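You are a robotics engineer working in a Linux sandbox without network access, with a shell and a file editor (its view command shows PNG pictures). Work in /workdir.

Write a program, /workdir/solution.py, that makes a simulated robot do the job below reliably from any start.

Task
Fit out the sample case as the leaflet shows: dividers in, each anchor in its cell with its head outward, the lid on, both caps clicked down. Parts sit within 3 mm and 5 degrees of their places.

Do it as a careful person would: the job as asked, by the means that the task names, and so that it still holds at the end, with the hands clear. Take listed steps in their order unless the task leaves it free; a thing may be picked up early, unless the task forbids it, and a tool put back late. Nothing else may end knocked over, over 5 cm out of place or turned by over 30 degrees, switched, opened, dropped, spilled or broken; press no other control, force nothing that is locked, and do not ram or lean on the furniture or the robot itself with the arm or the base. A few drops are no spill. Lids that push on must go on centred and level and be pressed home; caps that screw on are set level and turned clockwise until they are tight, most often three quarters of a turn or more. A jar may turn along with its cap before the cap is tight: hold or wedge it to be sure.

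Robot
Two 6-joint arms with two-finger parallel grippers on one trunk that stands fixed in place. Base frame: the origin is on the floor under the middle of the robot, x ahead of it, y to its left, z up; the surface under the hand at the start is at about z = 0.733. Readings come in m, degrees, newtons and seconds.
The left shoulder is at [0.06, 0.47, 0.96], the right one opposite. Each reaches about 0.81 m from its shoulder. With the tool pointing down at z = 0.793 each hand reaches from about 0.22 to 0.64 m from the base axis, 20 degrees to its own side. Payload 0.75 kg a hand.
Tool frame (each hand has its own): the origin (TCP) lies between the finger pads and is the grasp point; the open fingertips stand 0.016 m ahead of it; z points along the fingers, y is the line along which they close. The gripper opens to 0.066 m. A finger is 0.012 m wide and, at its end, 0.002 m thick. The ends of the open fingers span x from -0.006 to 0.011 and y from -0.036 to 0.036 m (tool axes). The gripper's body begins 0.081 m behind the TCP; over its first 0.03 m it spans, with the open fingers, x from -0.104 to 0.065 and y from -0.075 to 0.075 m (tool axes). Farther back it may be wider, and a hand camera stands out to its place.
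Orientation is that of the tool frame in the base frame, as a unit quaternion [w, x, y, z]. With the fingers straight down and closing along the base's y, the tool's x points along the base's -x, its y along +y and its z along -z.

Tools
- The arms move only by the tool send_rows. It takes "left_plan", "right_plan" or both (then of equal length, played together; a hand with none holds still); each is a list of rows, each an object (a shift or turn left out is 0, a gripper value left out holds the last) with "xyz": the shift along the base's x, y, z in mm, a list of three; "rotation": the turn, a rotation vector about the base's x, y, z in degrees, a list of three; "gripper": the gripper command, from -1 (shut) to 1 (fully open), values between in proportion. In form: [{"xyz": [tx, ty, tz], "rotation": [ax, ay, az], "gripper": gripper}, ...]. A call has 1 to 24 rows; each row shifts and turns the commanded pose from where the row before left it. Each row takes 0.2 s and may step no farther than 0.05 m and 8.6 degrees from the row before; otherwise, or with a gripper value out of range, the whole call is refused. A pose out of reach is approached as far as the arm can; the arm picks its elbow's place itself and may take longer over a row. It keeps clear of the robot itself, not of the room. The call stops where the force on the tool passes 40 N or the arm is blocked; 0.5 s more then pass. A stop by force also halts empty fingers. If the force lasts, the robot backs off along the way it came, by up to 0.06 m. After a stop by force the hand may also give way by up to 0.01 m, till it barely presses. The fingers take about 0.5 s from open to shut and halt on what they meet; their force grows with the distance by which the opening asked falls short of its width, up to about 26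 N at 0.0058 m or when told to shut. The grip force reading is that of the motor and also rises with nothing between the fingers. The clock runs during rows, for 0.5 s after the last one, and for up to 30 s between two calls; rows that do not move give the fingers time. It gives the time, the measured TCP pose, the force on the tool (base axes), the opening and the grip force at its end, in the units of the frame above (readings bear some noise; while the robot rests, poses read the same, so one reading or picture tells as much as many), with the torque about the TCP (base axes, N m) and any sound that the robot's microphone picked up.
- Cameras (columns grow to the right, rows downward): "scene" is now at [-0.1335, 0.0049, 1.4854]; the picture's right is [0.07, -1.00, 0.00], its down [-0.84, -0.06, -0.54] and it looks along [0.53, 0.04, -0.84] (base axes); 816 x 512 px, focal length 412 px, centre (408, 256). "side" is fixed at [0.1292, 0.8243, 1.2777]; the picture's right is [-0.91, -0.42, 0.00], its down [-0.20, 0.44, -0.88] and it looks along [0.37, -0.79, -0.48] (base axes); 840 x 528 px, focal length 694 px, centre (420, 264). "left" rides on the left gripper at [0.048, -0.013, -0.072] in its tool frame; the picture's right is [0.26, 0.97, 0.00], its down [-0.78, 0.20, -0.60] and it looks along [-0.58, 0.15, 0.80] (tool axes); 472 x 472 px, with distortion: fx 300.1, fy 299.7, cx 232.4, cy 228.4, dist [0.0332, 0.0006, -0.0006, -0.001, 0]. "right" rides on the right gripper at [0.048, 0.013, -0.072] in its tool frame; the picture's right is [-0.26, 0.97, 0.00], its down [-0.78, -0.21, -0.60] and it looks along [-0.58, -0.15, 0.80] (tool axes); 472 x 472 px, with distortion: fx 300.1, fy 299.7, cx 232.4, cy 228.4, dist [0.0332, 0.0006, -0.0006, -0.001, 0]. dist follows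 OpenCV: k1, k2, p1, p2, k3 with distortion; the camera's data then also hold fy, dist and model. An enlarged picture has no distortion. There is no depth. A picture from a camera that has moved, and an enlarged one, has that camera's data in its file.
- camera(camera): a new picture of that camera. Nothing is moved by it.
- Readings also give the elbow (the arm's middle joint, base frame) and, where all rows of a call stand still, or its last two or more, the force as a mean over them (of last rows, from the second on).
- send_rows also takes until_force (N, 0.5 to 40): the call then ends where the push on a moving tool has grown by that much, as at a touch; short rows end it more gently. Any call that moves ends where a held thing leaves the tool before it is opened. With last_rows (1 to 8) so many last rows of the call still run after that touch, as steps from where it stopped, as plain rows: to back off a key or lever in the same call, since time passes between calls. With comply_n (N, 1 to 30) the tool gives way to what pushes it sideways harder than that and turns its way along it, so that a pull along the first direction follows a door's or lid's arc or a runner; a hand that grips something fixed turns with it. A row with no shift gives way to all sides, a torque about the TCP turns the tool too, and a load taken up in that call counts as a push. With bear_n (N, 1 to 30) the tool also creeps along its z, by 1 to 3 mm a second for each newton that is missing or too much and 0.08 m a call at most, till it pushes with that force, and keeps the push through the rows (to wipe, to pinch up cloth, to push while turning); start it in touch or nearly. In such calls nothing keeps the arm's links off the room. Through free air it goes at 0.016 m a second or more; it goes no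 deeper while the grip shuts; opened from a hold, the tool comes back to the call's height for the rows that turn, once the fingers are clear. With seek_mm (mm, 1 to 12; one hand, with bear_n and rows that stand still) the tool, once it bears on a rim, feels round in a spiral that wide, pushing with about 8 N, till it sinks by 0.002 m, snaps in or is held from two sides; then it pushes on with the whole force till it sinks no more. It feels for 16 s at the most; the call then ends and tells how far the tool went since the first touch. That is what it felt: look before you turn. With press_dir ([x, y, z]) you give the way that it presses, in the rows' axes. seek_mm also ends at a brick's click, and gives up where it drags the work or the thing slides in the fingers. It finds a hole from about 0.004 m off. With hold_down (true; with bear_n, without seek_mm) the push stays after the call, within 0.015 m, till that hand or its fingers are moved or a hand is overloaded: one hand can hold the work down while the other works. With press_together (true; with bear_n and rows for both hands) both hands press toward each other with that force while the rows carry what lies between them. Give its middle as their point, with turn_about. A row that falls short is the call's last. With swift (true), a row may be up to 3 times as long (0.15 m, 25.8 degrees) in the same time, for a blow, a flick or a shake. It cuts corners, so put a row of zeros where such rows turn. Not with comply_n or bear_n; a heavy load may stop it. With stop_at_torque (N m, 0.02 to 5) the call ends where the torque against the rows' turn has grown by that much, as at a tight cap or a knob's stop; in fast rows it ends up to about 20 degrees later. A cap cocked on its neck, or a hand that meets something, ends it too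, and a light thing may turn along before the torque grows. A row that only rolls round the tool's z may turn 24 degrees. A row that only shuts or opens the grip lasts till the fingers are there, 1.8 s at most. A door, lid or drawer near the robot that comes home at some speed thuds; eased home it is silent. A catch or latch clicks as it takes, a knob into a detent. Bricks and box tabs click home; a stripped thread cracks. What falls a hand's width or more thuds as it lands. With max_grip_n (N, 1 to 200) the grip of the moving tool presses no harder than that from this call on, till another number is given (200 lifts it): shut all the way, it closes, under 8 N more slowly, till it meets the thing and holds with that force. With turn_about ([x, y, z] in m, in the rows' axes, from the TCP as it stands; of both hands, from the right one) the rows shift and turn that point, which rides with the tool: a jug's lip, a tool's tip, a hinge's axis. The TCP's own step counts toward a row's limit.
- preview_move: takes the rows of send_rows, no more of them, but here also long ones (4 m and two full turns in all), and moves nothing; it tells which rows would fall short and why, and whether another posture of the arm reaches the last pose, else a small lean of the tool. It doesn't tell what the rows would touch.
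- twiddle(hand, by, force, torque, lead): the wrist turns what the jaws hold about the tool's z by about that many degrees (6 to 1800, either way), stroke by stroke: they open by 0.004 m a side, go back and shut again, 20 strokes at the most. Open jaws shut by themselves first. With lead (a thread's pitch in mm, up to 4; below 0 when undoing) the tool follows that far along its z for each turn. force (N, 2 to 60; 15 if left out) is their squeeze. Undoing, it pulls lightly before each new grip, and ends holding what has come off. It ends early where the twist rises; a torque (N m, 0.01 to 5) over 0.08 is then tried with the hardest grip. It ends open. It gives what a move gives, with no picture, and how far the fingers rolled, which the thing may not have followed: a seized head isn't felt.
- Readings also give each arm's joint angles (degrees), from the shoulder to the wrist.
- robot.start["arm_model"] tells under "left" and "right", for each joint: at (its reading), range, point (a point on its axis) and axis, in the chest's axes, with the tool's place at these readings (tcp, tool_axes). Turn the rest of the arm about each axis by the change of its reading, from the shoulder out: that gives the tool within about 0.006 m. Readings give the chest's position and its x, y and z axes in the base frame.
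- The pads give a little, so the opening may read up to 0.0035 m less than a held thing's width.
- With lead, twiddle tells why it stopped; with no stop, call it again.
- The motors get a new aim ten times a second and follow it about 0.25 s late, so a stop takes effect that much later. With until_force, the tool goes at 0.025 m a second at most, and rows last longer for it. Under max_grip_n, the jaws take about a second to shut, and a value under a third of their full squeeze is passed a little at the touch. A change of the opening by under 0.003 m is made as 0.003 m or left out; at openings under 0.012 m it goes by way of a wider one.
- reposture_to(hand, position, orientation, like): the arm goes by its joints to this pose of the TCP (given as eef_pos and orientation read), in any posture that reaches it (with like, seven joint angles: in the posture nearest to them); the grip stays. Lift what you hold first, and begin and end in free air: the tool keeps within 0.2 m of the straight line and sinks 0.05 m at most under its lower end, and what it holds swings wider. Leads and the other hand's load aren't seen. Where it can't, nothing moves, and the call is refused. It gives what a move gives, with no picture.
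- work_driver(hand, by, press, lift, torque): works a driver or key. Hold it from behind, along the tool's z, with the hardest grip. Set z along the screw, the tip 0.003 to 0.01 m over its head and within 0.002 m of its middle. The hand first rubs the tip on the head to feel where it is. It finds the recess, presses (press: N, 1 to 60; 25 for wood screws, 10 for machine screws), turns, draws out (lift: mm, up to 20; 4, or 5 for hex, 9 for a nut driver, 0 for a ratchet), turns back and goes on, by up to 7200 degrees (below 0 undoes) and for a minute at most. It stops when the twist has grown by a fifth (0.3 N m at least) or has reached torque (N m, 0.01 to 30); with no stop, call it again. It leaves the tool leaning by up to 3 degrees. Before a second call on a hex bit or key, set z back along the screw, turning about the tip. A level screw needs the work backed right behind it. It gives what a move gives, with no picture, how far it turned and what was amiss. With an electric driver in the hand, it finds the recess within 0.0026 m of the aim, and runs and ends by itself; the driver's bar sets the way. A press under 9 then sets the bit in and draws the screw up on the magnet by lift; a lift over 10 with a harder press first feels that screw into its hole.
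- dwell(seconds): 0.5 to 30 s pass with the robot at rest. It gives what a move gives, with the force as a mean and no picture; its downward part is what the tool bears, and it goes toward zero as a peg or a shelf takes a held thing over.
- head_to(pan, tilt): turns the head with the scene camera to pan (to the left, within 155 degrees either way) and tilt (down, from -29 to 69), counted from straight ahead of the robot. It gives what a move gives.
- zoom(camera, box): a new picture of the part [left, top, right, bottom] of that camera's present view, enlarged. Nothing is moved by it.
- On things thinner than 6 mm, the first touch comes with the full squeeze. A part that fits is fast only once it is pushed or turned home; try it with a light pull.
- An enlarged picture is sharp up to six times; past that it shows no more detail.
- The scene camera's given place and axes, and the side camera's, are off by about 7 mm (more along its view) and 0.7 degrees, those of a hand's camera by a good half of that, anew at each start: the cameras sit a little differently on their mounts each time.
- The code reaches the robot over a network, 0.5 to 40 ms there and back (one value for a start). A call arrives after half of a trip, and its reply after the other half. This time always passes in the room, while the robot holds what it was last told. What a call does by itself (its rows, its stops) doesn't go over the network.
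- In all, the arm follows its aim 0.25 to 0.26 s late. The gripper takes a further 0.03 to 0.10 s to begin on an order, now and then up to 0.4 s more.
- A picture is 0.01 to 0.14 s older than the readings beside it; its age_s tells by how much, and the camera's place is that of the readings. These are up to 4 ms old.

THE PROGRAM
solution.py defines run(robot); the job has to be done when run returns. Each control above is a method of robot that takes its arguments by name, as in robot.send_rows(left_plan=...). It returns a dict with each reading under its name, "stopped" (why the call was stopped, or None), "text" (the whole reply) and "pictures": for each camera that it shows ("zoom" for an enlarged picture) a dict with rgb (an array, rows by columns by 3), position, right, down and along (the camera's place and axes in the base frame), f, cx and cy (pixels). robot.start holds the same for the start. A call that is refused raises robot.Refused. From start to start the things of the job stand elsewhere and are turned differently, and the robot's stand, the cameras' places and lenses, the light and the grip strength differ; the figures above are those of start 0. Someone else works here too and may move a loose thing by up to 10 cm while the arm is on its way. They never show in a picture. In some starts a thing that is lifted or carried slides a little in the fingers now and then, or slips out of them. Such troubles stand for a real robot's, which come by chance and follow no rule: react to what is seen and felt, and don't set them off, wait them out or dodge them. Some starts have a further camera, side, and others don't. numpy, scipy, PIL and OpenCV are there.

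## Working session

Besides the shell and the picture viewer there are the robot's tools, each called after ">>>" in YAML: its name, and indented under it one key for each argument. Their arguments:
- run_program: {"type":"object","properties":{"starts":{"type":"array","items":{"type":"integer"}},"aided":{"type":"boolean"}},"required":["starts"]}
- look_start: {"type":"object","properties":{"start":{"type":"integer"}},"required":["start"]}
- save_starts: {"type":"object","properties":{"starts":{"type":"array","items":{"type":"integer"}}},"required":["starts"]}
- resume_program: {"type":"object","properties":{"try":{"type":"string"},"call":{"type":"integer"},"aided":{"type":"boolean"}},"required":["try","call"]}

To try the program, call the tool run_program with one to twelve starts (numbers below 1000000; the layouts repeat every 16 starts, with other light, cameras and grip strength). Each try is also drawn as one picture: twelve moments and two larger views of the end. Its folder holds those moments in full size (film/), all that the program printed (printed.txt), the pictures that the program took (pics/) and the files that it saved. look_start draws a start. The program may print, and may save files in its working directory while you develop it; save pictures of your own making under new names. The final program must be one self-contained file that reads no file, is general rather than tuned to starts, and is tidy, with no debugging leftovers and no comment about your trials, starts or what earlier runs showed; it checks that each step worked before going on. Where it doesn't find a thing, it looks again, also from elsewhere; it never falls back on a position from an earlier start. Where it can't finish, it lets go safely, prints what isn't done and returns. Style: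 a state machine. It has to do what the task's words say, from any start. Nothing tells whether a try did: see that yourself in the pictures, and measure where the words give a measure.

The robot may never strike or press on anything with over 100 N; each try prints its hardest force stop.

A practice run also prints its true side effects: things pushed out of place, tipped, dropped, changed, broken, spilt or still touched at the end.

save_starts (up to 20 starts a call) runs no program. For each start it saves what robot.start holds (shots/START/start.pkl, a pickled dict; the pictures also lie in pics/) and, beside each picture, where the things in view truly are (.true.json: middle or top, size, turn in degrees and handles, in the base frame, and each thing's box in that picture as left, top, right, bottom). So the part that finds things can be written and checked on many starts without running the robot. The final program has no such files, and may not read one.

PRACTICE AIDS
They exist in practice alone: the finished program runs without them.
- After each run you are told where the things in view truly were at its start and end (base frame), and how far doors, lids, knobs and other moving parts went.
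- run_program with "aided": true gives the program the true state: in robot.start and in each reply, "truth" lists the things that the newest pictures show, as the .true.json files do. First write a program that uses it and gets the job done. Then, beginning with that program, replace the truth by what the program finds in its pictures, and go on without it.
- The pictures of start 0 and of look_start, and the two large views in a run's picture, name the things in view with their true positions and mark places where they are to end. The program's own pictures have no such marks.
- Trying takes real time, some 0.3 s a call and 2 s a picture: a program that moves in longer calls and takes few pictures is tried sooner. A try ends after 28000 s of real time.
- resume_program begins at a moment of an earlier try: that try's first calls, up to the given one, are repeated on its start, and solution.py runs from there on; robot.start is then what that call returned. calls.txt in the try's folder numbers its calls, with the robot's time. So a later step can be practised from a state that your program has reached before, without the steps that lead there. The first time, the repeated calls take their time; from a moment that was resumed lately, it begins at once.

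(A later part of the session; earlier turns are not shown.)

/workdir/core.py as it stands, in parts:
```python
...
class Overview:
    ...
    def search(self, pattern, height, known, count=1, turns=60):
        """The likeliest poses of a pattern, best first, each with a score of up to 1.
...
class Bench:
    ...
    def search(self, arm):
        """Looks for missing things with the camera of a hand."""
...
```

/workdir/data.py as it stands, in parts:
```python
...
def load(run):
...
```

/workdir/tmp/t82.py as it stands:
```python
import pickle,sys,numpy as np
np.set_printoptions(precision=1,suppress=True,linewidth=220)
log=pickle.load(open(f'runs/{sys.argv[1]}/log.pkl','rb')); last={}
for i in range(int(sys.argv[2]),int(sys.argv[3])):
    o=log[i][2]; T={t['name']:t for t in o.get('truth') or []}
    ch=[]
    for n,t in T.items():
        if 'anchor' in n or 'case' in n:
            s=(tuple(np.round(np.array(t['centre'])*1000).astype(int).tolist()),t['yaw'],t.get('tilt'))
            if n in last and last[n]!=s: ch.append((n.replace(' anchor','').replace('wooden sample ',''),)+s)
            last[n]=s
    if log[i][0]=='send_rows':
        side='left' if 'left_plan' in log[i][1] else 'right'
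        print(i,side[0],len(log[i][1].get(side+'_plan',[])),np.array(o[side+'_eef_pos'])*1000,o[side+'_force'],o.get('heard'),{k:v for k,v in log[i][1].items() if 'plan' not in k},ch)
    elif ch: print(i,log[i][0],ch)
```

```bash
cd /workdir && ./py tmp/t82.py 065_start212 1118 1240 | cut -c1-330 | grep -v "\[\]$" ; awk '$1>=1118' runs/065_start212/printed.txt | cut -c1-170 | grep -v "^ *$" | head -120
```

```text
1152 zoom [('silver dome', (369, 86, 745), 61.0, 86)]
1170 r 7 [371.3 -96.4 804.5] [-6.4, -6.3, 9.6] None {} [('gold dome', (370, -23, 744), -175.0, 86), ('silver dome', (369, 86, 744), 61.0, 86)]
1172 r 6 [369.9 -97.9 803.4] [-4.5, -5.4, 0.7] None {} [('gold dome', (370, -23, 745), -175.0, 86), ('silver dome', (369, 86, 745), 61.0, 86)]
1225 l 6 [374.  152.2 802.6] [1.7, -1.8, 9.3] None {} [('gold countersunk', (441, -24, 744), -118.0, 87), ('gold stud', (404, -24, 744), -53.0, 86), ('gold dome', (370, -23, 744), -175.0, 86), ('gold hook', (333, -24, 745), 180.0, 85), ('gold eye', (298, -25, 745), -61.0, 85), ('silver countersunk', (442, 85, 744), 140.0, 87), (
1227 l 6 [373.5 152.6 801.6] [-1.4, 2.1, 0.7] None {} [('gold dome', (370, -23, 745), -175.0, 86), ('silver countersunk', (442, 85, 744), 139.0, 87), ('silver eye', (297, 85, 745), 50.0, 85)]
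1228 l 2 [373.2 153.4 801.6] [-0.7, 0.5, -0.9] None {} [('silver dome', (369, 85, 745), 51.0, 86)]
Setback: the right arm stopped: stopped in row 5 (right hand): the force on the tool passed its limit at 40 N (the readings are from after the stop); the commanded pose i
Setback: the gold hook anchor has rolled on.
1118 1689 INSPECT x [-0.   0.2 -1.6 -1.4 -0.1  0.5  0.1 -0.2  2.6 -0.2] y [-0.6 -0.2 -1.1  0.9  0.1 -0.1 -0.7 -0.  -1.2 -0. ] not seated ['first cap', 'second cap'] [-0.7
1118 1689    TRUE x [-1.  -1.   1.5  0.5 -0.5  1.   0.  -0.5  2.5 -0.5] y [-1.  0. -1.  1.  0.  0. -1.  0. -2. -1.]
1118 1689 SEAT first cap right [-0. -0.] roll 0
1119 1704   go [290. 520. 300.] miss [-0.7 -0.4  1.6  0.1 -0.3 -0. ]
1120 1706   go [ 293. -518.  302.] miss [ 0.9 -0.5  1.8 -0.2  0.3  0. ]
1121 1709   go [ 381. -483.   55.] miss [-0.3  0.3  2.5 -0.   0.3  0. ]
1123 1709 look r first cap 0.97 1.00 0.00 0.94 1.00 0.00 dh [ 0.2  0.3 -0.2  0.3  0.1  0. ]
1124 1712   go [ 381. -483.   23.] miss [-1.7 -0.7  0.8 -0.3  0.6 -0.2]
1125 1713   go [ 381. -483.   23.] miss [-0.2 -1.   0.5 -0.3  0.2  0. ]
1126 1714   go [ 381. -483.   23.] miss [-0.4  0.8  0.3  0.1  0.2  0.3]
1128 1714 look r first cap 0.97 0.99 0.00 0.95 0.80 0.00 dh [-0.1 -0.4  0.9 -0.2 -0.1 -0.1]
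1129 1716   go [ 381. -483.   23.] miss [ 0.5  0.4  1.  -0.1  0.3  0.2]
1130 1718   go [ 381. -483.   23.] miss [-0.7  0.7  0.1 -0.1  0.1  0.2]
1132 1718 look r first cap 0.97 0.99 0.00 0.98 0.70 0.00 dh [ 0.2 -0.4  0.2 -0.  -0.  -0. ]
1133 1719   gap 0 -> 19.1 32.5
1134 1721   go [ 380. -483.   48.] miss [ 2.3  0.1  2.4  0.1 -0.1 -0.1]
1135 1723   go [ 383. -483.   93.] miss [ 2.3 -0.1  2.5  0.1 -0.5 -0.1]
1136 1727   go [374. -79.  93.] miss [ 0.6  0.   1.1  0.1 -0.2 -0.1]
1139 1727 look r first cap 0.79 0.86 0.81 0.95 0.00 0.94 dh [-0.   0.4 -1.   0.3  0.2  0.2] grip [ 0.7 -0.1 -0.8 -0.  -2.   0. ]
1140 1732   go [374. -77.  84.] miss [ 0.4  0.5  0.8  0.1 -0.1 -0.1]
1143 1732 look r first cap 0.81 0.86 0.81 1.00 0.00 1.00 dh [ 0.4  0.1  0.5 -0.   0.2  0. ] grip [ 0.8 -0.  -0.8  0.  -2.5  0. ]
1144 1737   go [374. -77.  76.] miss [ 1.5  0.5  1.1  0.1 -0.1 -0.1]
1145 1738   go [374. -77.  76.] miss [ 0.8  0.   1.   0.   0.1 -0.1]
1148 1738 look r first cap 0.80 0.86 0.79 0.93 0.00 1.00 dh [ 0.1  0.2 -0.  -0.   0.  -0. ] grip [ 0.7 -0.  -0.7 -0.  -2.1  0. ]
1149 1744   go [374. -77.  66.] miss [-0.1 -0.   0.4  0.1 -0.1  0. ]
1152 1744 look r first cap 0.84 0.86 0.79 1.00 0.00 1.00 dh [-0.  -0.1  0.1 -0.   0.2 -0.1] grip [ 0.7 -0.1 -0.5  0.  -2.4  0. ]
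1152 1744   sink (12.200000000000003, 4.200000000000003) [-0.  -0.   4.5 -0.  -0.1  4.5]
1153 1749   gap 33.1 -> 33.1 0.0
1154 1751   go [374. -77.  96.] miss [ 0.9 -0.4 -1.3 -0.3 -0.1 -0.1]
1157 1751 look r first cap 0.82 0.86 0.79 1.00 0.44 0.45 dh [-0.1 -0.1 -0.3  0.1 -0.2  0.1]
1157 1751 SEATED first cap [ 0.8 -0.7 -0.   0.8 -0.7 -0. ] true None roll 0
1158 1756   go [375. -78.  94.] miss [ 0.5  0.1  0.1  0.1 -0.1  0.1]
1159 1759   go [376. -78. 105.] miss [-0.6  0.7 -1.5 -0.3  0.2  0.1]
1162 1759 look r first cap 0.82 0.86 0.80 0.97 0.71 0.50 dh [ 0.1  0.2  0.1 -0.1 -0.1  0. ]
1165 1759 look r first cap 0.81 0.87 0.79 0.95 0.72 0.50 dh [-0.   0.   0.1 -0.  -0.  -0. ]
1166 1768   go [376. -79.  79.] miss [-0.6  0.7  0.1  0.1 -0.2  0.2]
1169 1768 look r first cap 0.77 0.87 0.80 0.97 0.58 0.52 dh [-0.  -0.2  0.1 -0.1 -0.1 -0. ]
1170 1773   go [376. -78.  71.] miss [-1.1  0.7  4.2  0.  -0.1  0.3]
1171 1776    SOUND heard: snap
1173 1778   pressed 22 None [373.31 -78.96  74.41] [[371.1, -97.3, 803.4], [369.9, -97.9, 803.4], [369.6, -97.6, 803.6]] [-2.8, -2.1, 22.6]
1174 1780   go [373. -79. 104.] miss [ 0.   0.2 -1.  -0.2  0.2 -0.2]
1177 1780 look r first cap 0.81 0.87 0.80 0.92 1.00 0.94 dh [ 0.1  0.1 -0.2 -0.   0.1  0.1]
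1177 1780 CLICKED first cap right None [-0.  -0.1  0.  -0.  -0.1  0. ]
1177 1780 SEAT second cap left [-0. -0.] roll 0
1178 1790   go [ 290. -520.  300.] miss [ 0.5  1.9  1.6 -0.2 -0.4 -0.2]
1179 1791   go [289. 520. 302.] miss [-0.   0.  -0.1  0.   0.   0. ]
1181 1799   go [414. 244.  55.] miss [ 0.5  0.5 -0.7 -0.2 -0.3  0.1]
1183 1799 look l second cap 0.68 0.89 0.00 0.95 1.00 0.00 dh [ 0.1 -0.   0.4  0.   0.   0.1]
1184 1802   go [414. 243.  23.] miss [-0.6  0.5 -0.6  0.2  0.1 -0.1]
1186 1802 look l second cap 0.90 0.89 0.00 0.87 1.00 0.00 dh [ 0.  -0.3  0.4 -0.   0.   0. ]
1187 1804   gap 0 -> 18.8 33.2
1188 1806   go [413. 243.  48.] miss [ 0.  -0.5 -0.6 -0.2 -0.3 -0.1]
1189 1808   go [413. 243.  93.] miss [-0.  -0.1  0.1 -0.2 -0.2 -0.2]
1190 1809   go [377. 172.  93.] miss [-0.2  0.4 -1.   0.1 -0.  -0.2]
1193 1809 look l second cap 0.80 0.86 0.84 0.94 0.80 1.00 dh [ 0.3  0.1 -0.9  0.1 -0.1 -0. ] grip [ 0.1 -0.  -1.3  0.1 -1.5 -0. ]
1194 1813   go [377. 172.  83.] miss [ 0.9  0.2 -0.1  0.  -0.2 -0. ]
1197 1813 look l second cap 0.83 0.86 0.84 1.00 0.87 1.00 dh [-0.2  0.1  0.   0.   0.  -0.1] grip [ 0.1  0.  -1.4  0.1 -2.8 -0. ]
1198 1818   go [377. 172.  75.] miss [ 0.   0.1 -0.6  0.3  0.   0.1]
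1201 1818 look l second cap 0.82 0.87 0.84 1.00 0.92 0.87 dh [-0.  -0.4  0.  -0.1 -0.  -0. ] grip [ 0.2 -0.  -1.6  0.2 -3.8 -0. ]
1202 1823   go [378. 172.  65.] miss [ 0.3  0.1  0.4 -0.2  0.2  0.2]
1205 1823 look l second cap 0.84 0.87 0.84 0.95 0.93 1.00 dh [ 0.2  0.2 -0.2  0.1 -0.   0. ] grip [ 0.3 -0.  -1.8  0.2 -4.2 -0. ]
1205 1823   sink (12.200000000000003, 4.200000000000003) [0.5 0.2 4.7 0.5 0.1 4.7]
1206 1828   gap 32.8 -> 32.8 0.0
1207 1830   go [378. 172.  95.] miss [-0.  -0.8 -0.  -0.3 -0.   0. ]
1210 1830 look l second cap 0.84 0.86 0.84 0.86 0.71 0.70 dh [-0.2  0.1 -0.2 -0.  -0.   0. ]
1210 1830 SEATED second cap [ 0.1 -0.7  0.   0.1 -0.7  0. ] true None roll 0
1211 1835   go [378. 172.  95.] miss [-0.1 -0.9  0.  -0.2  0.  -0.1]
1212 1839   go [378. 165. 105.] miss [0.  0.4 0.6 0.1 0.2 0.1]
1215 1839 look l second cap 0.89 0.87 0.84 0.97 0.69 0.53 dh [ 0.3 -0.1  0.1 -0.2  0.1  0. ]
1218 1839 look l second cap 0.88 0.86 0.84 0.97 0.69 0.56 dh [ 0.1  0.1 -0.1 -0.1  0.  -0. ]
1219 1847   go [378. 165.  79.] miss [1.  0.4 0.1 0.  0.  0.3]
1220 1848   go [378. 165.  79.] miss [ 0.9  0.2  0.5 -0.2 -0.2 -0.3]
1221 1850   go [378. 165.  79.] miss [ 0.3 -0.3 -0.5 -0.1 -0.   0.2]
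1224 1850 look l second cap 0.87 0.86 0.84 1.00 0.64 0.69 dh [-0.2 -0.3 -0.1  0.1  0.1 -0. ]
1225 1855   go [378. 165.  71.] miss [ 0.3 -0.8  3.7 -0.4 -0.2 -0. ]
1226 1858    SOUND heard: snap
1228 1860   pressed 22 None [377.74 164.91  73.89] [[373.7, 152.7, 801.5], [373.5, 152.6, 801.6], [373.2, 153.4, 801.6]] [0.3, 1.6, 22.7]
1229 1862   go [378. 165. 104.] miss [-0.3  0.1  0.3  0.   0.   0.1]
1232 1862 look l second cap 0.80 0.81 0.83 0.93 0.95 1.00 dh [ 0.2  0.2  0.1 -0.1 -0.1 -0. ]
1232 1862 CLICKED second cap left None [-0.  -0.3  0.  -0.  -0.3  0. ]
1233 1867   go [378. 165. 104.] miss [-0.1 -0.1  0.1 -0.  -0.  -0.1]
1234 1870   go [373. 152. 290.] miss [-0.1  0.4  0.4  0.1  0.1  0.1]
1237 1870 INSPECT x [ 0.6 -0.3 -1.6 -0.8 -0.3 -2.1 -1.3 -1.6  1.9 -1.1] y [-0.6 -0.4 -1.1  0.9  0.2  0.  -0.7  0.3  4.5 -0.5] not seated [] [ 0.1  0.4  0.   0.1 -0.8 -0. 
1237 1870    TRUE x [-1.   0.   1.5  0.5  0.5 -1.  -1.  -1.5  1.5 -1.5] y [-1.  0. -1.  1.  0.  0. -1.  0.  4. -1.]
1238 1884   go [290. 520. 300.] miss [-0.6  0.9  2.2  0.  -0.6 -0.1]
Not done: silver stud anchor (off its place).
1238 1884 RESULT undone []
1238 1884 END wall 3627 cpu 542Traceback (most recent call last):
  File "/workdir/tmp/t82.py", line 5, in <module>
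    o=log[i][2]; T={t['name']:t for t in o.get('truth') or []}
      ~~~^^^
IndexError: list index out of range
```

```bash
cd /workdir && cat > tmp/t90.py <<'EOF'
import pickle,sys,glob,re,numpy as np
np.set_printoptions(precision=1,suppress=True,linewidth=220)
nrun=0
for d in sorted(glob.glob('runs/0[3-9]*_start*')):
    try: log=pickle.load(open(d+'/log.pkl','rb'))
    except Exception as e: continue
    lines=[l.rstrip() for l in open(d+'/printed.txt')]
    idx=[(int(l.split()[0]),l) for l in lines if re.match(r' *\d+ +\d+ ',l)]
    first=[i for i,l in idx if 'SEAT lid' in l]
    if not first: continue
    nrun+=1
    last={}
    for i in range(first[0]-8,len(log)):
        o=log[i][2]; T={t['name']:t for t in o.get('truth') or []}
        ch=[]
        for n,t in T.items():
            if 'anchor' in n or 'case' in n:
                s=np.r_[np.array(t['centre'])*1000,t['yaw']]
                if n in last and np.abs(s-last[n])[:3].max()>0.5: ch.append((n,s-last[n]))
                last[n]=s
        big=[c for c in ch if np.abs(c[1][:3]).max()>1.5]
        if i>=first[0] and (len(ch)>=4 or big):
            ph=[l for j,l in idx if j<=i and re.search('SEAT|CLICKED|ASIDE|ROLLED',l)][-1]
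            nx=[l for j,l in idx if j>=i][:1]
            print(d[5:],i,log[i][0],'n',len(ch),'max',max(np.abs(c[1][:3]).max() for c in ch).round(0),'case',[c[1] for c in ch if 'case' in c[0]],'|',ph[10:40],'|',nx[0][10:90] if nx else '')
print(nrun)
EOF
./py tmp/t90.py 2>&1 | cut -c1-220
```

```text
034_start124 1014 send_rows n 2 max 3.0 case [] | SEAT lid right [-12.   0.] rol |   go [355.  22.  66.] miss [ 0.1  0.9  3.6  0.2 -0.1 -0.1]
047_start153 1143 send_rows n 9 max 5.0 case [array([0., 1., 0., 0.])] | SEATED first cap [0.8 1.7 0.   |   pressed 12 None [337.51 144.26  74.16] [[352.0, 144.1, 798.1], [351.8, 144.5, 
052_start153 278 send_rows n 9 max 9.0 case [array([-3.,  1.,  0.,  2.])] | SEAT second cap right [-0.  0. |   pressed 5 None [ 363.28 -102.07   62.07] [[372.7, -101.0, 785.7], [372.6, -101
053_start170 1092 send_rows n 10 max 8.0 case [array([-3.,  3.,  0.,  2.])] | SEAT second cap right [-0. -0. |   go [361. -91.  62.] miss [-0.2  1.4  1.5  0.1  0.1  0. ]
053_start170 1095 zoom n 3 max 4.0 case [] | SEAT second cap right [-0. -0. | look r second cap 0.80 0.76 0.72 0.88 0.80 0.90 dh [-0.3 -0.2  0.4  0.  -0.1  0.
053_start170 1096 send_rows n 5 max 5.0 case [] | SEAT second cap right [-0. -0. |   go [361. -89.  60.] miss [-0.2 -0.   1.3  0.1  0.1 -0.4]
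057_start173 979 send_rows n 11 max 11.0 case [array([6., 1., 0., 2.])] | SEAT lid right [-24.  -0.] rol |   gap 29.7 -> 29.6 0.2
057_start173 1034 send_rows n 2 max 5.0 case [] | ASIDE lid left [382.  40.  47. | look l gold eye anchor 0.96 0.93 0.95 1.00 0.85 0.20 dh [-0.   0.1  0.4  0.1 -0.
057_start173 1055 send_rows n 2 max 3.0 case [] | ROLLED gold eye anchor left 3. | look l gold hook anchor 0.97 0.92 0.95 0.97 0.74 0.00 dh [-0.1  0.3 -0.4 -0.1  0
057_start173 1078 send_rows n 1 max 5.0 case [] | ROLLED gold hook anchor left 3 | look l gold dome anchor 0.98 0.91 0.94 1.00 1.00 0.86 dh [ 0.1  0.2  0.2 -0.2 -0
057_start173 1104 send_rows n 4 max 5.0 case [] | ROLLED gold dome anchor left 3 | look l gold stud anchor 0.88 0.91 0.94 1.00 0.71 0.75 dh [-0.3 -0.1 -0.   0.1 -0
057_start173 1129 send_rows n 1 max 2.0 case [] | ROLLED gold stud anchor left 3 | look l gold countersunk anchor 0.97 0.91 0.94 0.99 1.00 1.00 dh [ 0.1 -0.   0.  
057_start173 1156 send_rows n 1 max 2.0 case [] | ROLLED gold countersunk anchor | look r silver eye anchor 0.84 0.91 0.88 1.00 1.00 0.60 dh [-0.2 -0.   0.  -0.1 -
057_start173 1160 send_rows n 1 max 4.0 case [] | ROLLED gold countersunk anchor |   go [456. -14.  64.] miss [ 1.3  0.5  1.8 -0.1 -0.3 -0.3]
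057_start173 1164 zoom n 1 max 5.0 case [] | ROLLED silver eye anchor right | look r silver eye anchor 0.97 0.91 0.87 1.00 0.90 0.33 dh [ 0.3 -0.2 -0.3  0.3 -
057_start173 1167 send_rows n 2 max 2.0 case [] | ROLLED silver eye anchor right |   go [289. 519. 299.] miss [ 0.3 -0.1 -0.5 -0.1  0.5 -0. ]
057_start173 1168 send_rows n 1 max 3.0 case [] | ROLLED silver eye anchor right |   go [418.   4.  70.] miss [-0.2 -1.3  3.6 -0.1  0.1 -0.2]
057_start173 1169 send_rows n 1 max 2.0 case [] | ROLLED silver eye anchor right |   go [418.   4.  70.] miss [-0.2 -1.3  3.6 -0.1  0.1 -0.2]
057_start173 1172 zoom n 1 max 2.0 case [] | ROLLED silver eye anchor right | look l silver hook anchor 0.85 0.90 0.94 0.66 0.81 0.94 dh [ 0.8 -0.1 -0.6  0.2 
057_start173 1183 send_rows n 1 max 3.0 case [] | ROLLED silver eye anchor right | look l silver hook anchor 0.71 0.91 0.94 0.79 0.94 0.88 dh [ 0.1 -0.1 -0.4 -0.  
057_start173 1187 send_rows n 1 max 2.0 case [] | ROLLED silver eye anchor right |   go [414.   2.  62.] miss [ 0.2  0.5 -1.7  0.3  0.   0.2]
057_start173 1221 send_rows n 1 max 3.0 case [] | ROLLED silver hook anchor left | look r silver stud anchor 0.90 0.91 0.87 0.95 0.90 0.95 dh [-0.1 -0.3 -0.1  0.2 
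057_start173 1225 send_rows n 1 max 3.0 case [] | ROLLED silver hook anchor left |   go [347. -11.  66.] miss [-0.9 -1.1 -1.2 -0.3  0.2  0.1]
057_start173 1246 send_rows n 3 max 6.0 case [] | ROLLED silver stud anchor righ | look r silver countersunk anchor 0.84 0.90 0.84 0.92 0.88 0.95 dh [-0.7  1.1  0.
057_start173 1250 send_rows n 2 max 2.0 case [] | ROLLED silver stud anchor righ |   go [310. -21.  65.] miss [ 0.2  0.6 -0.9 -0.2  0.1 -0.2]
057_start173 1251 send_rows n 1 max 2.0 case [] | ROLLED silver stud anchor righ |   go [310. -21.  65.] miss [ 0.2  0.6 -0.9 -0.2  0.1 -0.2]
057_start173 1254 zoom n 1 max 4.0 case [] | ROLLED silver countersunk anch | look r silver countersunk anchor 0.87 0.91 0.84 0.95 0.92 0.67 dh [ 0.2 -0.6  0.
057_start173 1255 send_rows n 1 max 5.0 case [] | ROLLED silver countersunk anch |   go [ 290. -520.  300.] miss [ 0.8  0.3 -1.7  0.   0.3 -0.2]
057_start173 1281 send_rows n 1 max 4.0 case [] | ROLLED silver countersunk anch | look l gold eye anchor 0.95 0.92 0.93 0.94 0.86 0.30 dh [ 0.   0.2 -0.  -0.1  0.
057_start173 1289 send_rows n 2 max 2.0 case [] | ROLLED silver countersunk anch | look l gold eye anchor 0.95 0.91 0.93 0.93 0.88 0.70 dh [-0.1  0.2  0.1  0.2  0.
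057_start173 1293 send_rows n 1 max 2.0 case [] | ROLLED silver countersunk anch | look l gold eye anchor 0.93 0.92 0.93 0.90 0.97 0.80 dh [ 0.1 -0.1 -0.  -0.   0.
057_start173 1352 send_rows n 1 max 3.0 case [] | ROLLED gold dome anchor left 8 | look l gold countersunk anchor 0.85 0.90 0.93 0.89 0.96 0.86 dh [ 0.2  0.2 -0.  
057_start173 1382 send_rows n 1 max 3.0 case [] | ROLLED gold countersunk anchor | look l silver hook anchor 0.86 0.94 0.94 0.80 0.98 0.78 dh [-0.1  0.1 -0.2  0.  
057_start173 1386 send_rows n 1 max 3.0 case [] | ROLLED gold countersunk anchor |   go [417.   3.  64.] miss [-0.2 -0.1 -1.   0.3  0.2 -0.2]
057_start173 1406 send_rows n 1 max 3.0 case [] | ROLLED silver hook anchor left | look r silver stud anchor 0.94 0.95 0.88 0.96 1.00 0.96 dh [ 0.   0.2 -0.2  0.  
057_start173 1438 send_rows n 1 max 4.0 case [] | ROLLED silver stud anchor righ | look r silver hook anchor 0.95 0.95 0.91 1.00 1.00 0.80 dh [-0.   0.3  0.2  0.  
057_start173 1459 send_rows n 3 max 4.0 case [] | ROLLED silver hook anchor righ | look r silver countersunk anchor 0.85 0.94 0.89 0.99 0.72 0.91 dh [-0.3 -0.4  0.
057_start173 1489 send_rows n 1 max 2.0 case [] | ROLLED silver countersunk anch | look l silver hook anchor 0.88 0.94 0.95 0.80 0.93 0.67 dh [ 0.1  0.1 -0.3 -0.  
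057_start173 1493 send_rows n 1 max 2.0 case [] | ROLLED silver countersunk anch |   go [418.   4.  63.] miss [ 0.1  0.1 -1.4  0.2  0.1 -0.2]
057_start175 1290 send_rows n 1 max 3.0 case [] | ROLLED gold dome anchor left 8 | look l gold dome anchor 0.86 0.92 0.97 0.94 0.96 0.80 dh [-0.2  0.2  0.3  0.1 -0
057_start175 1294 send_rows n 1 max 2.0 case [] | ROLLED gold dome anchor left 8 |   go [318.  22.  63.] miss [ 1.5 -0.7 -0.1  0.  -0.1  0.3]
057_start175 1326 send_rows n 1 max 4.0 case [] | ROLLED gold dome anchor left 3 | look l gold dome anchor 0.94 0.92 0.95 0.97 0.90 0.00 dh [ 0.1 -0.1  0.2  0.1  0
057_start178 1326 send_rows n 5 max 1.0 case [] | SEATED second cap [ 0.3 -0.6 - |    SOUND heard: snap
058_start183 1217 send_rows n 4 max 3.0 case [] | SEAT first cap left [-0. -0.]  |   go [350. 156.  66.] miss [-0.2 -0.1 -0.2 -0.1  0.1  0.1]
058_start185 1150 send_rows n 7 max 1.0 case [array([-1.,  0.,  0.,  0.])] | SEATED second cap [0.3 0.5 0.  |   pressed 22 None [345.34 141.09  74.02] [[339.0, 156.6, 811.7], [338.9, 156.6, 
058_start186 1078 send_rows n 5 max 1.0 case [] | SEAT first cap right [0. 0.] r |   go [356. -91.  68.] miss [-0.3 -0.3  0.1 -0.  -0.  -0.2]
065_start200 1009 send_rows n 6 max 1.0 case [] | SEATED first cap [1.3 1.2 0.   |   pressed 22 None [ 348.08 -100.05   74.76] [[347.7, -93.4, 811.5], [347.2, -94.
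065_start212 1225 send_rows n 8 max 6.0 case [] | SEATED second cap [ 0.1 -0.7   |   go [378. 165.  71.] miss [ 0.3 -0.8  3.7 -0.4 -0.2 -0. ]
065_start224 1207 send_rows n 2 max 3.0 case [] | SEAT lid right [24.  0.] roll  | look l gold eye anchor 0.83 0.96 0.87 0.85 0.85 0.40 dh [-0.   0.2  0.4 -0.1 -0.
065_start5011 1090 send_rows n 10 max 3.0 case [] | SEATED first cap [0.6 0.2 0.   |    SOUND heard: snap
88
```

```bash
cd /workdir && cat src/70_parts.py
```

```text
# ---------------------------------------------------------------------------------------------- parts

HALF_TURN = turn(z=np.pi)
QUARTER_TURNS = [turn(z=k * np.pi / 2) for k in range(4)]
SLIDES = [spread(x=-5), spread(x=5)]
CELL_LEANS = (0, -9, 9, -17, 17, -24, 24, -32)  # degrees by which a hand may lean along a cell
ANY_COLOUR = range(WOOD, PAPER)

Grasp = collections.namedtuple("Grasp", "pose width gap cost")
Grasp.__doc__ = "The hand's pose in a part's frame, the part's width there, the opening to come with, and a handicap."


def pinch(point, yaw, lean=0, depth=3.0):
    """The hand's pose with its fingertips a little past a point, leaning about the line along which it closes.

    The angles are in degrees.
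    """
    return shift(*point) @ downward(yaw * DEG, lean * DEG) @ shift(z=depth) @ inverse(PINCH)


def perches_on(heights, half_length):
    """The steps that lift each end of a part by one of the heights."""
    return [spread(z=(a + b) / 2, ry=(a - b) / (2 * half_length) / DEG) for a in heights for b in heights]


def slips_by(depths, swing):
    """The steps by which a part may slide along, sink by one of the depths and turn by up to swing degrees."""
    ways = itertools.product((0, -11, 11), depths, range(-swing, swing + 1, 8))
    return [spread(x=x, z=-depth, ry=angle) for x, depth, angle in sorted(ways, key=norm)[1:]]


class Part(Body):
    """A thing on the table. Its pose counts only while it is found, and so is the thing that it lies in.

    pattern, height and turns tell how to search an overview for it, lies how it may rest on a spot found so,
    and proof what share of its outline has to show there.
    seats are the poses in the case in which it is where it belongs; entry is the height over a seat at which it
    begins to go in, drop the height from which it may fall into it, and slack how far the fingers open for that.
    play is how far a look may correct its pose, and twist how far it may correct its roll between the fingers.
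    strays are the ways in which it may have shifted unseen, perches those in which it may have stuck over its seat,
    and slips those in which it may have moved in a hand.
    """

    pattern, height, turns, lies, proof = None, 0, 36, [np.eye(4)], 0.5
    seats, symmetries, entry, drop, slack = [], [np.eye(4)], 0, 0, 14
    play, twist, strays, perches, slips = spread(0.5, 0.5, rz=0.5), spread(), SLIDES, [], []

    def __init__(self, name, shape):
        super().__init__(name, shape)
        self.found = False
        self.bounds = Shape([(UNKNOWN, box(*zip(shape.low, shape.high)))]).wireframe(15)

    def known(self):
        return all(frame.found for frame in self.lineage() if isinstance(frame, Part))

    def middle(self):
        return apply(self.world(), (self.shape.low + self.shape.high) / 2)

    def corners(self, margin=0.0):
        return apply(self.world(), box(*zip(self.shape.low - margin, self.shape.high + margin)))

    def ends(self):
        """The points of the part that must be right when it goes into its seat."""
        return np.array([[self.shape.low[0], 0, 0], [self.shape.high[0], 0, 0]])

    def miss(self, seat):
        """How far the ends of a part that lies in the case are from their places in a seat."""
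        return min((apply(self.pose, self.ends()) - apply(seat @ symmetry, self.ends())
                    for symmetry in self.symmetries), key=norm)

    def in_case(self):
        return isinstance(self.parent, Case) and self.found

    def sits_in(self, seat):
        return self.in_case() and np.abs(self.miss(seat)).max() < 2.6

    def seated(self):
        return any(self.sits_in(seat) for seat in self.seats)

    def stance(self):
        """The frame in which its grasps are given."""
        return self.world()

    def grasps(self, final):
        """The ways to take it: for putting it into its seat if final, else for setting it down elsewhere."""
        return []

    def suits(self, hand, leeway=0):
        """Whether a hand that grips it in that pose can put it into its seat, with some degrees of leeway."""
        return True

    def hand_at(self, grasp):
        return self.stance() @ grasp.pose

    def hand_for(self, target, hand, final):
        """Where a hand that holds the part has to go so that the part comes to a target."""
        return target @ inverse(self.world()) @ hand


class Leaflet(Part):
    pattern = [(ANY_COLOUR, [patch(222, 40)])]
    lies = [turn(z=k * np.pi / 2) @ shift(x=-40) for k in (-1, 1)]


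class Case(Part):
    pattern, height, lies = [((FELT,), [patch(CASE_X - 14, CASE_Y - 14)])], 21, QUARTER_TURNS

    def grasps(self, final):
        spots = [((x, k * (CASE_Y - WALL / 2)), 0) for x in (-80, -50, -20, 20, 50, 80) for k in (-1, 1)]
        spots += [((k * (CASE_X - WALL / 2), y), 90) for y in (-66, -38, 38, 66) for k in (-1, 1)]
        return [Grasp(pinch((*point, RIM - depth), yaw + flip, lean), WALL, gap, abs(lean) / 100 + cost)
                for point, yaw in spots for flip in (0, 180) for lean in (0, -12, 12, -25, 25, -38)
                for depth, gap, cost in ((15, 26, 0), (5, 18, 1.5))]

    @staticmethod
    def viewpoints():
        """The poses of an open hand in which its camera looks into all the cells."""
        return [Grasp(side @ shift(55 - 5.5 * lean, 0, 290) @ downward(0, lean * DEG), 0, FULL_GAP, abs(lean) / 100)
                for side in (np.eye(4), HALF_TURN) for lean in (0, 10, -10, -20)]

    @staticmethod
    def distances(points):
        """How far points of the case's frame lie outside its outline, seen from above."""
        sizes = np.abs(points[..., :2])
        return np.minimum(*[np.linalg.norm(np.maximum(sizes - half, 0), axis=-1)
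                            for half in ([CASE_X, CASE_Y], [LID_X, 12])])


class Rack(Part):
    pattern = [((RED,), [patch(CROSS_HALF, 9, y=-52)]), ((WHITE,), [patch(LONG_HALF, 48, y=13)])]
    height, lies = 22, QUARTER_TURNS


class Divider(Part):
    symmetries, entry = [np.eye(4), HALF_TURN], RIM - FLOOR
    height, proof, slips = DIVIDER_HEIGHT / 2, 0.7, slips_by((0, 8, 16), 40)

    def __init__(self, rack, slot):
        self.cross = slot == 0
        if self.cross:
            super().__init__("cross divider", divider_shape(RED, CROSS_HALF, GROOVES, True))
            self.seats = [shift(z=FLOOR) @ turn(z=np.pi / 2)]
        else:
            super().__init__(f"long divider {slot}", divider_shape(WHITE, LONG_HALF, (0.0,), False))
            self.seats = [shift(y=y, z=FLOOR) for y in GROOVES]
        self.pose, self.parent, self.found = shift(y=RACK_PITCH * (slot - 2), z=RACK_FLOOR), rack, True
        self.pattern = [(self.shape.colours[:1], [patch(self.shape.high[0], 6)])]
        self.perches = perches_on((0, 8, 16, 24, 30), self.shape.high[0])

    @property
    def play(self):
        return Part.play if self.parent is None else spread(0.5, 0.1, rx=0.3, rz=0.05)

    def grasps(self, final):
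        return [Grasp(pinch((x, 0, DIVIDER_HEIGHT - depth), yaw, lean), 3, 17, cost + abs(lean) / 60 + abs(x) / 100)
                for x in ((0, -36, 36) if self.cross else (-20, 20, -40, 40))
                for yaw in (0, 180) for lean in (0, -10, 10, -20, 20, -30)
                for depth, cost in ((11, 0), (7, 0.6), (4, 1.4))]


class Anchor(Part):
    height, turns, proof = 10, 24, 0.6
    entry, slack, slips = RIM - FLOOR, 3.2, slips_by([0], 24)
    drop = 11.0  # any deeper in a cell, upright fingers have no room to open
    perches = [spread(y=y, z=z, ry=k * z) for y in (-4, 4) for z, k in ((0, 0), (10, -1), (10, 1))]

    # The rolls, in degrees, in which it is sought. It is set aside with the first and seated with the last:
    # a hook that lies flat would roll away at the least jolt, so it gets its heavy side turned down.
    ROLLS = {"eye": (0, -60, 60, 0), "hook": (-55, 0, -180, -125, -90)}

    FLAT = 30  # the roll from one flat of the washer's rim, on which it can rest, to the next
    HEAD = box(range(24, 49), range(-13, 14), [0])  # the points at which the kinds differ

    def __init__(self, metal, head):
        super().__init__(f"{METAL_NAME[metal]} {head} anchor", anchor_shape(metal, head))
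        self.metal, self.pattern = metal, [((metal,), [patch(46, 4.5)])]
        self.round, self.lopsided, rolls = head not in self.ROLLS, head == "hook", self.ROLLS.get(head, [0])
        self.play, self.twist = spread(0.5, 0.5, rx=0 if self.round else 1, rz=0.5), spread(rx=4 * self.lopsided)
        self.strays = SLIDES + [spread(y=y, rx=0 if self.round else -5 * y) for y in (-5, 5)]
        self.washer = WASHER_AT[head]
        self.waist = min(0, self.washer - 21)  # where it is best taken
        self.lies = [side @ lying_anchor(head, roll)
                     for roll in dict.fromkeys(rolls) for side in (np.eye(4), HALF_TURN)]
        outward = turn(z=np.pi * (CELL_X[metal] < 0))
        self.seats = [shift(CELL_X[metal], CELL_Y[head], FLOOR) @ outward @ lying_anchor(head, rolls[-1])]

    def sits_in(self, seat):
        return self.in_case() and np.all(np.abs(self.miss(seat)) < [9, 13, 5])

    def off_centre(self):
        """How far it lies from the middle of its cell: toward its head, and across the case."""
        return self.miss(self.seats[0]).mean(axis=0)[:2] * [np.sign(CELL_X[self.metal]), 1]

    def stance(self):
        return self.world() @ turn(x=-roll_of(self.world()))

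    def to_roll(self, target):
        """By how many degrees it is to be rolled on its way to a target, so that it lands there without rolling."""
        angle = 0 if self.round else wrap(roll_of(target) - roll_of(self.world())) / DEG
        return angle if self.lopsided else self.FLAT * round(angle / self.FLAT)

    def tilt_at(self, target, hand):
        """How far a hand that grips it in that pose will be tilted about its axis when it is at a target."""
        grasp = inverse(self.world()) @ hand
        return wrap(roll_of(target) - np.arctan2(-grasp[1, 2], -grasp[2, 2]))

    def suits(self, hand, leeway=0):
        return not self.lopsided or abs(self.tilt_at(self.seats[0], hand)) < (9 + leeway) * DEG

    def grasps(self, final):
        """The hand may be tilted about the anchor's axis: to get at it, or to roll it on the way.

        A hook is best taken so that the fingers don't hide its bow from the hand's camera.
        """
        to_roll = self.to_roll((self.seats if final else self.lies)[0])
        if not final:
            tilts = (-45, *range(-40, 41, 10), 45) if self.round else range(-45, 46, 5)
            ways = (0, -20, self.washer - 16 - self.waist), range(-54, 37, 6), tilts
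        elif self.round:
            ways = [0], CELL_LEANS, (0, -self.FLAT, self.FLAT)
        else:
            ways = [0], CELL_LEANS, [np.clip(-to_roll, -37, 37)] if abs(to_roll) < 41 else []
        return [Grasp(turn(x=tilt * DEG) @ pinch((self.waist + x, 0, 0), yaw, lean, 3.5 - abs(tilt) / 30),
                      2 * SLEEVE_RADIUS, 30 - abs(tilt) / 4,
                      abs(lean) / 100 + max(abs(tilt), abs(tilt + to_roll)) / 30 + abs(x) / 60
                      + self.lopsided * yaw / 500)
                for yaw, x, lean, tilt in itertools.product((0, 180), *ways)]

    @staticmethod
    def touches(x, gap):
        """The ways to set the fingertips, that far apart, astride its sleeve."""
        height = np.sqrt(SLEEVE_RADIUS ** 2 - gap ** 2 / 4)
        return [Grasp(pinch((x, 0, height + 5 * np.sin(abs(lean) * DEG)), yaw, lean, 0), 0, gap, abs(lean) / 40)
                for yaw in (0, 180) for lean in CELL_LEANS]

    def hand_for(self, target, hand, final):
        """The anchor is rolled on from its target as far as it takes to spare the hand a needless or a great tilt.

        A round one has to come down on a flat. A hook will roll back by itself, so it is shifted as well.
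        """
        tilt, limit = self.tilt_at(target, hand), 0 if final or self.round else 30 * DEG
        roll = np.clip(tilt, -limit, limit) - tilt
        if self.round and not final:
            roll = self.FLAT * DEG * round(roll / DEG / self.FLAT)
        way = np.cross(target[:3, 0], UP) * np.clip(roll * self.lies[0][2, 3], -2, 2) * self.lopsided
        return shift(*way) @ target @ turn(x=roll) @ inverse(self.world()) @ hand


class Lid(Part):
    pattern = [((RED,), [patch(LID_X, 2, y=k * (LID_Y - 4)) for k in (-1, 1)]
                + [patch(2, LID_Y, x=k * (LID_X - 4)) for k in (-1, 1)])]
    height, turns = 3, 90
    pane = Shape([(UNKNOWN, box((0.5 - LID_X, LID_X - 0.5), (0.5 - LID_Y, LID_Y - 0.5), (0.5, LID_PANE - 0.1)))])
    seats, symmetries, entry, drop, slack = [shift(z=RIM)], [np.eye(4), HALF_TURN], PIN_TOP - RIM, 3, 18
    perches, slips = perches_on((0, PIN_TOP - RIM), PIN_X), slips_by((0, 7), 16)

    def grasps(self, final):
        ways = [(90, 2 * HANDLE_X, 32, 0), (0, 2 * HANDLE_Y, FULL_GAP, 1)]
        return [Grasp(pinch((0, 0, HANDLE_TOP - 9), yaw + flip, lean), width, gap, cost + abs(lean) / 60)
                for yaw, width, gap, cost in ways for flip in (0, 180) for lean in range(-48, 37, 6)]


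class Cap(Part):
    pattern, height, turns = [((BLACK,), [lathe([(0, 8)], 2)])], 10, 1
    seats = [shift(x=k * PIN_X, z=RIM + LID_PANE) for k in (-1, 1)]
    symmetries, entry = [turn(z=yaw * DEG) for yaw in range(0, 360, 30)], PIN_TOP - RIM - LID_PANE
    drop, play, perches = 5, spread(0.5, 0.5), [spread(z=z) for z in (0, 5, 10)]

    def ends(self):
        return np.array([[0, 0, 0], [0, 0, 10]])

    def sits_in(self, seat):
        return self.in_case() and np.all(np.abs(self.miss(seat)) < [3.5, 3.5, 9])

    def grasps(self, final):
        return [Grasp(pinch((0, 0, 10), yaw, lean), 2 * CAP_RADIUS, 36, abs(lean) / 50)
                for yaw in range(0, 360, 15) for lean in ((0, -12, 12, -24) if final else range(-55, 41, 5))]

    def touches(self):
        """The ways to put the fingertips on top of it."""
        return [Grasp(pinch((0, 0, CAP_HEIGHT), yaw, lean, depth=0), 0, 0, abs(lean) / 15)
                for yaw in range(0, 360, 15) for lean in (0, -10, 10, -20, 20)]
```

```bash
cd /workdir && grep -n -E "^[A-Z_, ]+ = " src/20_models.py; sed -n '/def case_shape/,/^def rack/p;/def lid_shape/,/^def anchor/p' src/20_models.py | head -70; for x in "047_start153 1138 1148" "058_start185 1146 1153" "065_start200 1005 1012" "065_start5011 1087 1094" "057_start178 1323 1330" "065_start212 1224 1230"; do echo == $x; ./py tmp/t82.py $x | cut -c1-250; done
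```

```text
3:TABLE, WOOD, FELT, RED, WHITE, BLACK, GOLD, SILVER, BRASS, RACK, PAPER, UNKNOWN = range(12)
5:CASE_X, CASE_Y, WALL = 117.5, 96.5, 8.0
6:FLOOR, RIM = 6.0, 36.0
7:PIN_X, PIN_TOP = 125.7, 49.7
8:CROSS_HALF, LONG_HALF, DIVIDER_HEIGHT = 91.0, 112.0, 29.0
9:GROOVES = (-54.0, -18.0, 18.0, 54.0)
10:RACK_PITCH, RACK_FLOOR = 26.0, 9.0
11:LID_X, LID_Y, LID_FRAME, LID_HEIGHT, LID_PANE = 135.5, 96.5, 8.0, 4.2, 3.5
12:HANDLE_X, HANDLE_Y, HANDLE_TOP = 5.9, 30.0, 22.7
13:CAP_RADIUS, CAP_HEIGHT = 10.0, 17.7
14:SLEEVE_RADIUS, WASHER_RADIUS = 7.0, 12.0
15:FINGERTIP, FULL_GAP = 16.0, 66.0
16:USUAL_TABLE_HEIGHT = 733.0
19:CELL_X = {GOLD: -55.5, SILVER: 55.5}
20:CELL_Y = {"eye": 72.0, "hook": 36.0, "dome": 0.0, "stud": -36.0, "countersunk": -72.0}
21:METAL_NAME = {GOLD: "gold", SILVER: "silver"}
22:WASHER_AT = {"eye": 10.4, "hook": 10.4, "dome": 27.0, "stud": 31.0, "countersunk": 47.0}
def case_shape():
    inner_x, inner_y, heights = CASE_X - WALL, CASE_Y - WALL, (FLOOR, RIM)
    pieces = [(WOOD, box((-CASE_X, CASE_X), (-CASE_Y, CASE_Y), (0, FLOOR - 0.1))),
              (FELT, box((-inner_x - 3, inner_x + 3), (-inner_y - 3, inner_y + 3), (1, FLOOR)))]
    stops = (-inner_y - 5,) + GROOVES + (inner_y + 5,)
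    for s in (-1, 1):
        pieces += [(WOOD, box((-CASE_X, CASE_X), (s * (inner_y + 3), s * CASE_Y), heights)),
                   (WOOD, box((s * (inner_x + 3), s * CASE_X), (-CASE_Y, CASE_Y), heights)),
                   (WOOD, box((s * CASE_X, s * LID_X), (-12, 12), (0, RIM))),
                   (BRASS, lathe([(RIM, 4), (PIN_TOP - 1.5, 4), (PIN_TOP, 2.5)], 2) + [s * PIN_X, 0, 0])]
        pieces += [(WOOD, box((t * 1.9, t * inner_x), (s * inner_y, s * (inner_y + 3)), heights))
                   for t in (-1, 1)]
        pieces += [(WOOD, box((s * inner_x, s * (inner_x + 3)), (a + 1.9, b - 1.9), heights))
                   for a, b in zip(stops, stops[1:])]
    return Shape(pieces)


def divider_shape(colour, half, slots, slots_up):
    """A divider along x, with the middle of its lower edge at the origin."""
    top, middle = DIVIDER_HEIGHT, DIVIDER_HEIGHT / 2
    outlines = [[(-half, middle), (-half, 1.5), (1.5 - half, 0), (half - 1.5, 0), (half, 1.5), (half, middle)]]
    stops = (-half - 1.9,) + slots + (half + 1.9,)
    for a, b in zip(stops, stops[1:]):
        a, b = a + 1.9, b - 1.9
        outlines.append([(a, middle), (a, top - 2.5), (a + 1.5, top), (b - 1.5, top), (b, top - 2.5), (b, middle)])
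    return Shape([(colour, plate([(x, z if slots_up else top - z) for x, z in outline])) for outline in outlines])


def rack_shape():
def lid_shape():
    pieces = [(BLACK, box((-HANDLE_X, HANDLE_X), (-HANDLE_Y, HANDLE_Y), (LID_PANE, HANDLE_TOP)))]
    for s in (-1, 1):
        pieces.append((RED, box((-LID_X, LID_X), (s * (LID_Y - LID_FRAME), s * LID_Y), (0, LID_HEIGHT))))
        pieces += [(RED, box((s * (LID_X - LID_FRAME), s * LID_X), (t * 14, t * LID_Y), (0, LID_HEIGHT)))
                   for t in (-1, 1)]
    return Shape(pieces)


def cap_shape():
    return Shape([(BLACK, lathe([(0, CAP_RADIUS), (CAP_HEIGHT - 2.5, CAP_RADIUS), (CAP_HEIGHT, 7)], 2, 32))])


def anchor_shape(metal, head):
== 047_start153 1138 1148
1138 l 8 [351.9 144.5 803.7] [0.7, -1.2, 1.8] None {} []
1142 l 7 [351.9 144.2 798.3] [-0.1, -0.6, 5.3] None {} [('silver dome', (364, -37, 741), -88.0, 86)]
1143 l 7 [352.  144.1 798.1] [1.6, -1.1, 15.6] None {} [('case', (360, 19, 749), -87.0, 0), ('gold countersunk', (285, 69, 740), 135.0, 87), ('gold stud', (321, 70, 741), 152.0, 86), ('gold hook', (393, 74, 741), 2.0, 85), ('gold eye', (429, 75, 742)
1144 l 4 [351.8 144.5 798.3] [-3.1, 3.3, 2.3] None {} []
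1145 l 2 [351.6 144.7 798.6] [-0.8, 1.1, -1.3] None {} []
1146 l 9 [351.9 144.9 798.3] [0.6, -0.1, 17.1] None {} []
1147 l 5 [351.8 145.1 798.5] [1.3, -0.4, 0.1] None {} []
== 058_start185 1146 1153
1148 l 7 [339.1 156.  812.9] [-3.3, 1.6, 9.4] None {} [('silver dome', (350, -23, 755), -152.0, 86)]
1149 l 11 [339.  156.6 811.7] [4.3, -2.5, 25.5] snap {} []
1150 l 6 [338.9 156.6 812.3] [-1.5, 2.3, -0.1] None {} [('case', (344, 32, 764), -87.0, 0), ('gold countersunk', (271, 82, 755), 125.0, 87), ('gold stud', (307, 85, 755), 91.0, 86), ('gold dome', (341, 86, 755), 8.0, 86), ('gold hook', (378, 88, 756)
1151 l 2 [338.8 156.1 812.3] [1.5, -0.8, -2.0] None {} []
1152 l 7 [339.3 156.2 842.2] [0.0, 1.5, -6.7] None {} []
== 065_start200 1005 1012
1007 r 7 [348.2 -93.2 812.6] [-0.7, 0.6, 7.4] None {} []
1008 r 11 [347.7 -93.4 811.5] [0.3, 0.0, 21.6] snap {} [('gold countersunk', (280, 94, 753), 147.0, 87)]
1009 r 6 [347.2 -94.3 811.7] [-3.1, -4.2, 0.0] None {} [('gold countersunk', (279, 94, 753), 154.0, 87), ('gold stud', (314, 93, 754), 33.0, 86), ('gold dome', (351, 92, 754), 27.0, 86), ('gold hook', (388, 90, 754), -2.0, 85), ('gold eye', (423, 89,
1010 r 2 [347.9 -93.3 812. ] [1.2, 2.1, -2.6] None {} []
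1011 r 7 [348.3 -92.8 842. ] [-0.9, -0.6, -5.8] None {} []
== 065_start5011 1087 1094
1089 l 7 [353.  143.2 809.6] [1.5, -0.9, 7.6] None {} [('gold countersunk', (282, 84, 750), 120.0, 87)]
1090 l 11 [351.7 142.6 808.3] [3.6, -4.6, 22.2] snap {} [('gold countersunk', (282, 82, 750), 165.0, 87), ('gold stud', (317, 81, 750), 161.0, 86), ('gold dome', (353, 81, 750), 10.0, 86), ('gold hook', (388, 82, 751), 0.0, 85), ('gold eye', (424, 81
1091 l 6 [351.8 143.4 808.8] [-1.4, 2.0, -0.1] None {} []
1092 l 2 [351.4 143.1 808.9] [-1.9, 0.7, -0.4] None {} []
1093 l 7 [351.4 143.7 838.1] [0.0, 1.2, -6.0] None {} []
== 057_start178 1323 1330
1325 l 7 [382.2 167.4 806.9] [2.0, -1.3, 8.6] None {} []
1326 l 11 [381.3 168.3 805.7] [3.0, 0.8, 23.7] snap {} [('gold stud', (400, -15, 748), -95.0, 86), ('gold dome', (364, -11, 748), -96.0, 86), ('gold eye', (294, -6, 749), -116.0, 85), ('silver stud', (410, 95, 748), 169.0, 86), ('silver dome', (372, 
1327 l 6 [381.1 168.8 805.8] [-3.3, 2.9, 1.0] None {} []
1328 l 2 [381.7 169.5 806.2] [-3.2, 3.0, -0.8] None {} []
1329 l 7 [381.4 170.5 837.6] [0.0, -0.4, -6.3] None {} []
== 065_start212 1224 1230
1225 l 6 [374.  152.2 802.6] [1.7, -1.8, 9.3] None {} [('gold countersunk', (441, -24, 744), -118.0, 87), ('gold stud', (404, -24, 744), -53.0, 86), ('gold dome', (370, -23, 744), -175.0, 86), ('gold hook', (333, -24, 745), 180.0, 85), ('gold eye', (
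1226 l 11 [373.7 152.7 801.5] [0.3, 1.6, 22.7] snap {} []
1227 l 6 [373.5 152.6 801.6] [-1.4, 2.1, 0.7] None {} [('gold dome', (370, -23, 745), -175.0, 86), ('silver countersunk', (442, 85, 744), 139.0, 87), ('silver eye', (297, 85, 745), 50.0, 85)]
1228 l 2 [373.2 153.4 801.6] [-0.7, 0.5, -0.9] None {} [('silver dome', (369, 85, 745), 51.0, 86)]
1229 l 7 [373.1 153.7 832. ] [-0.7, 1.0, -5.8] None {} []
```

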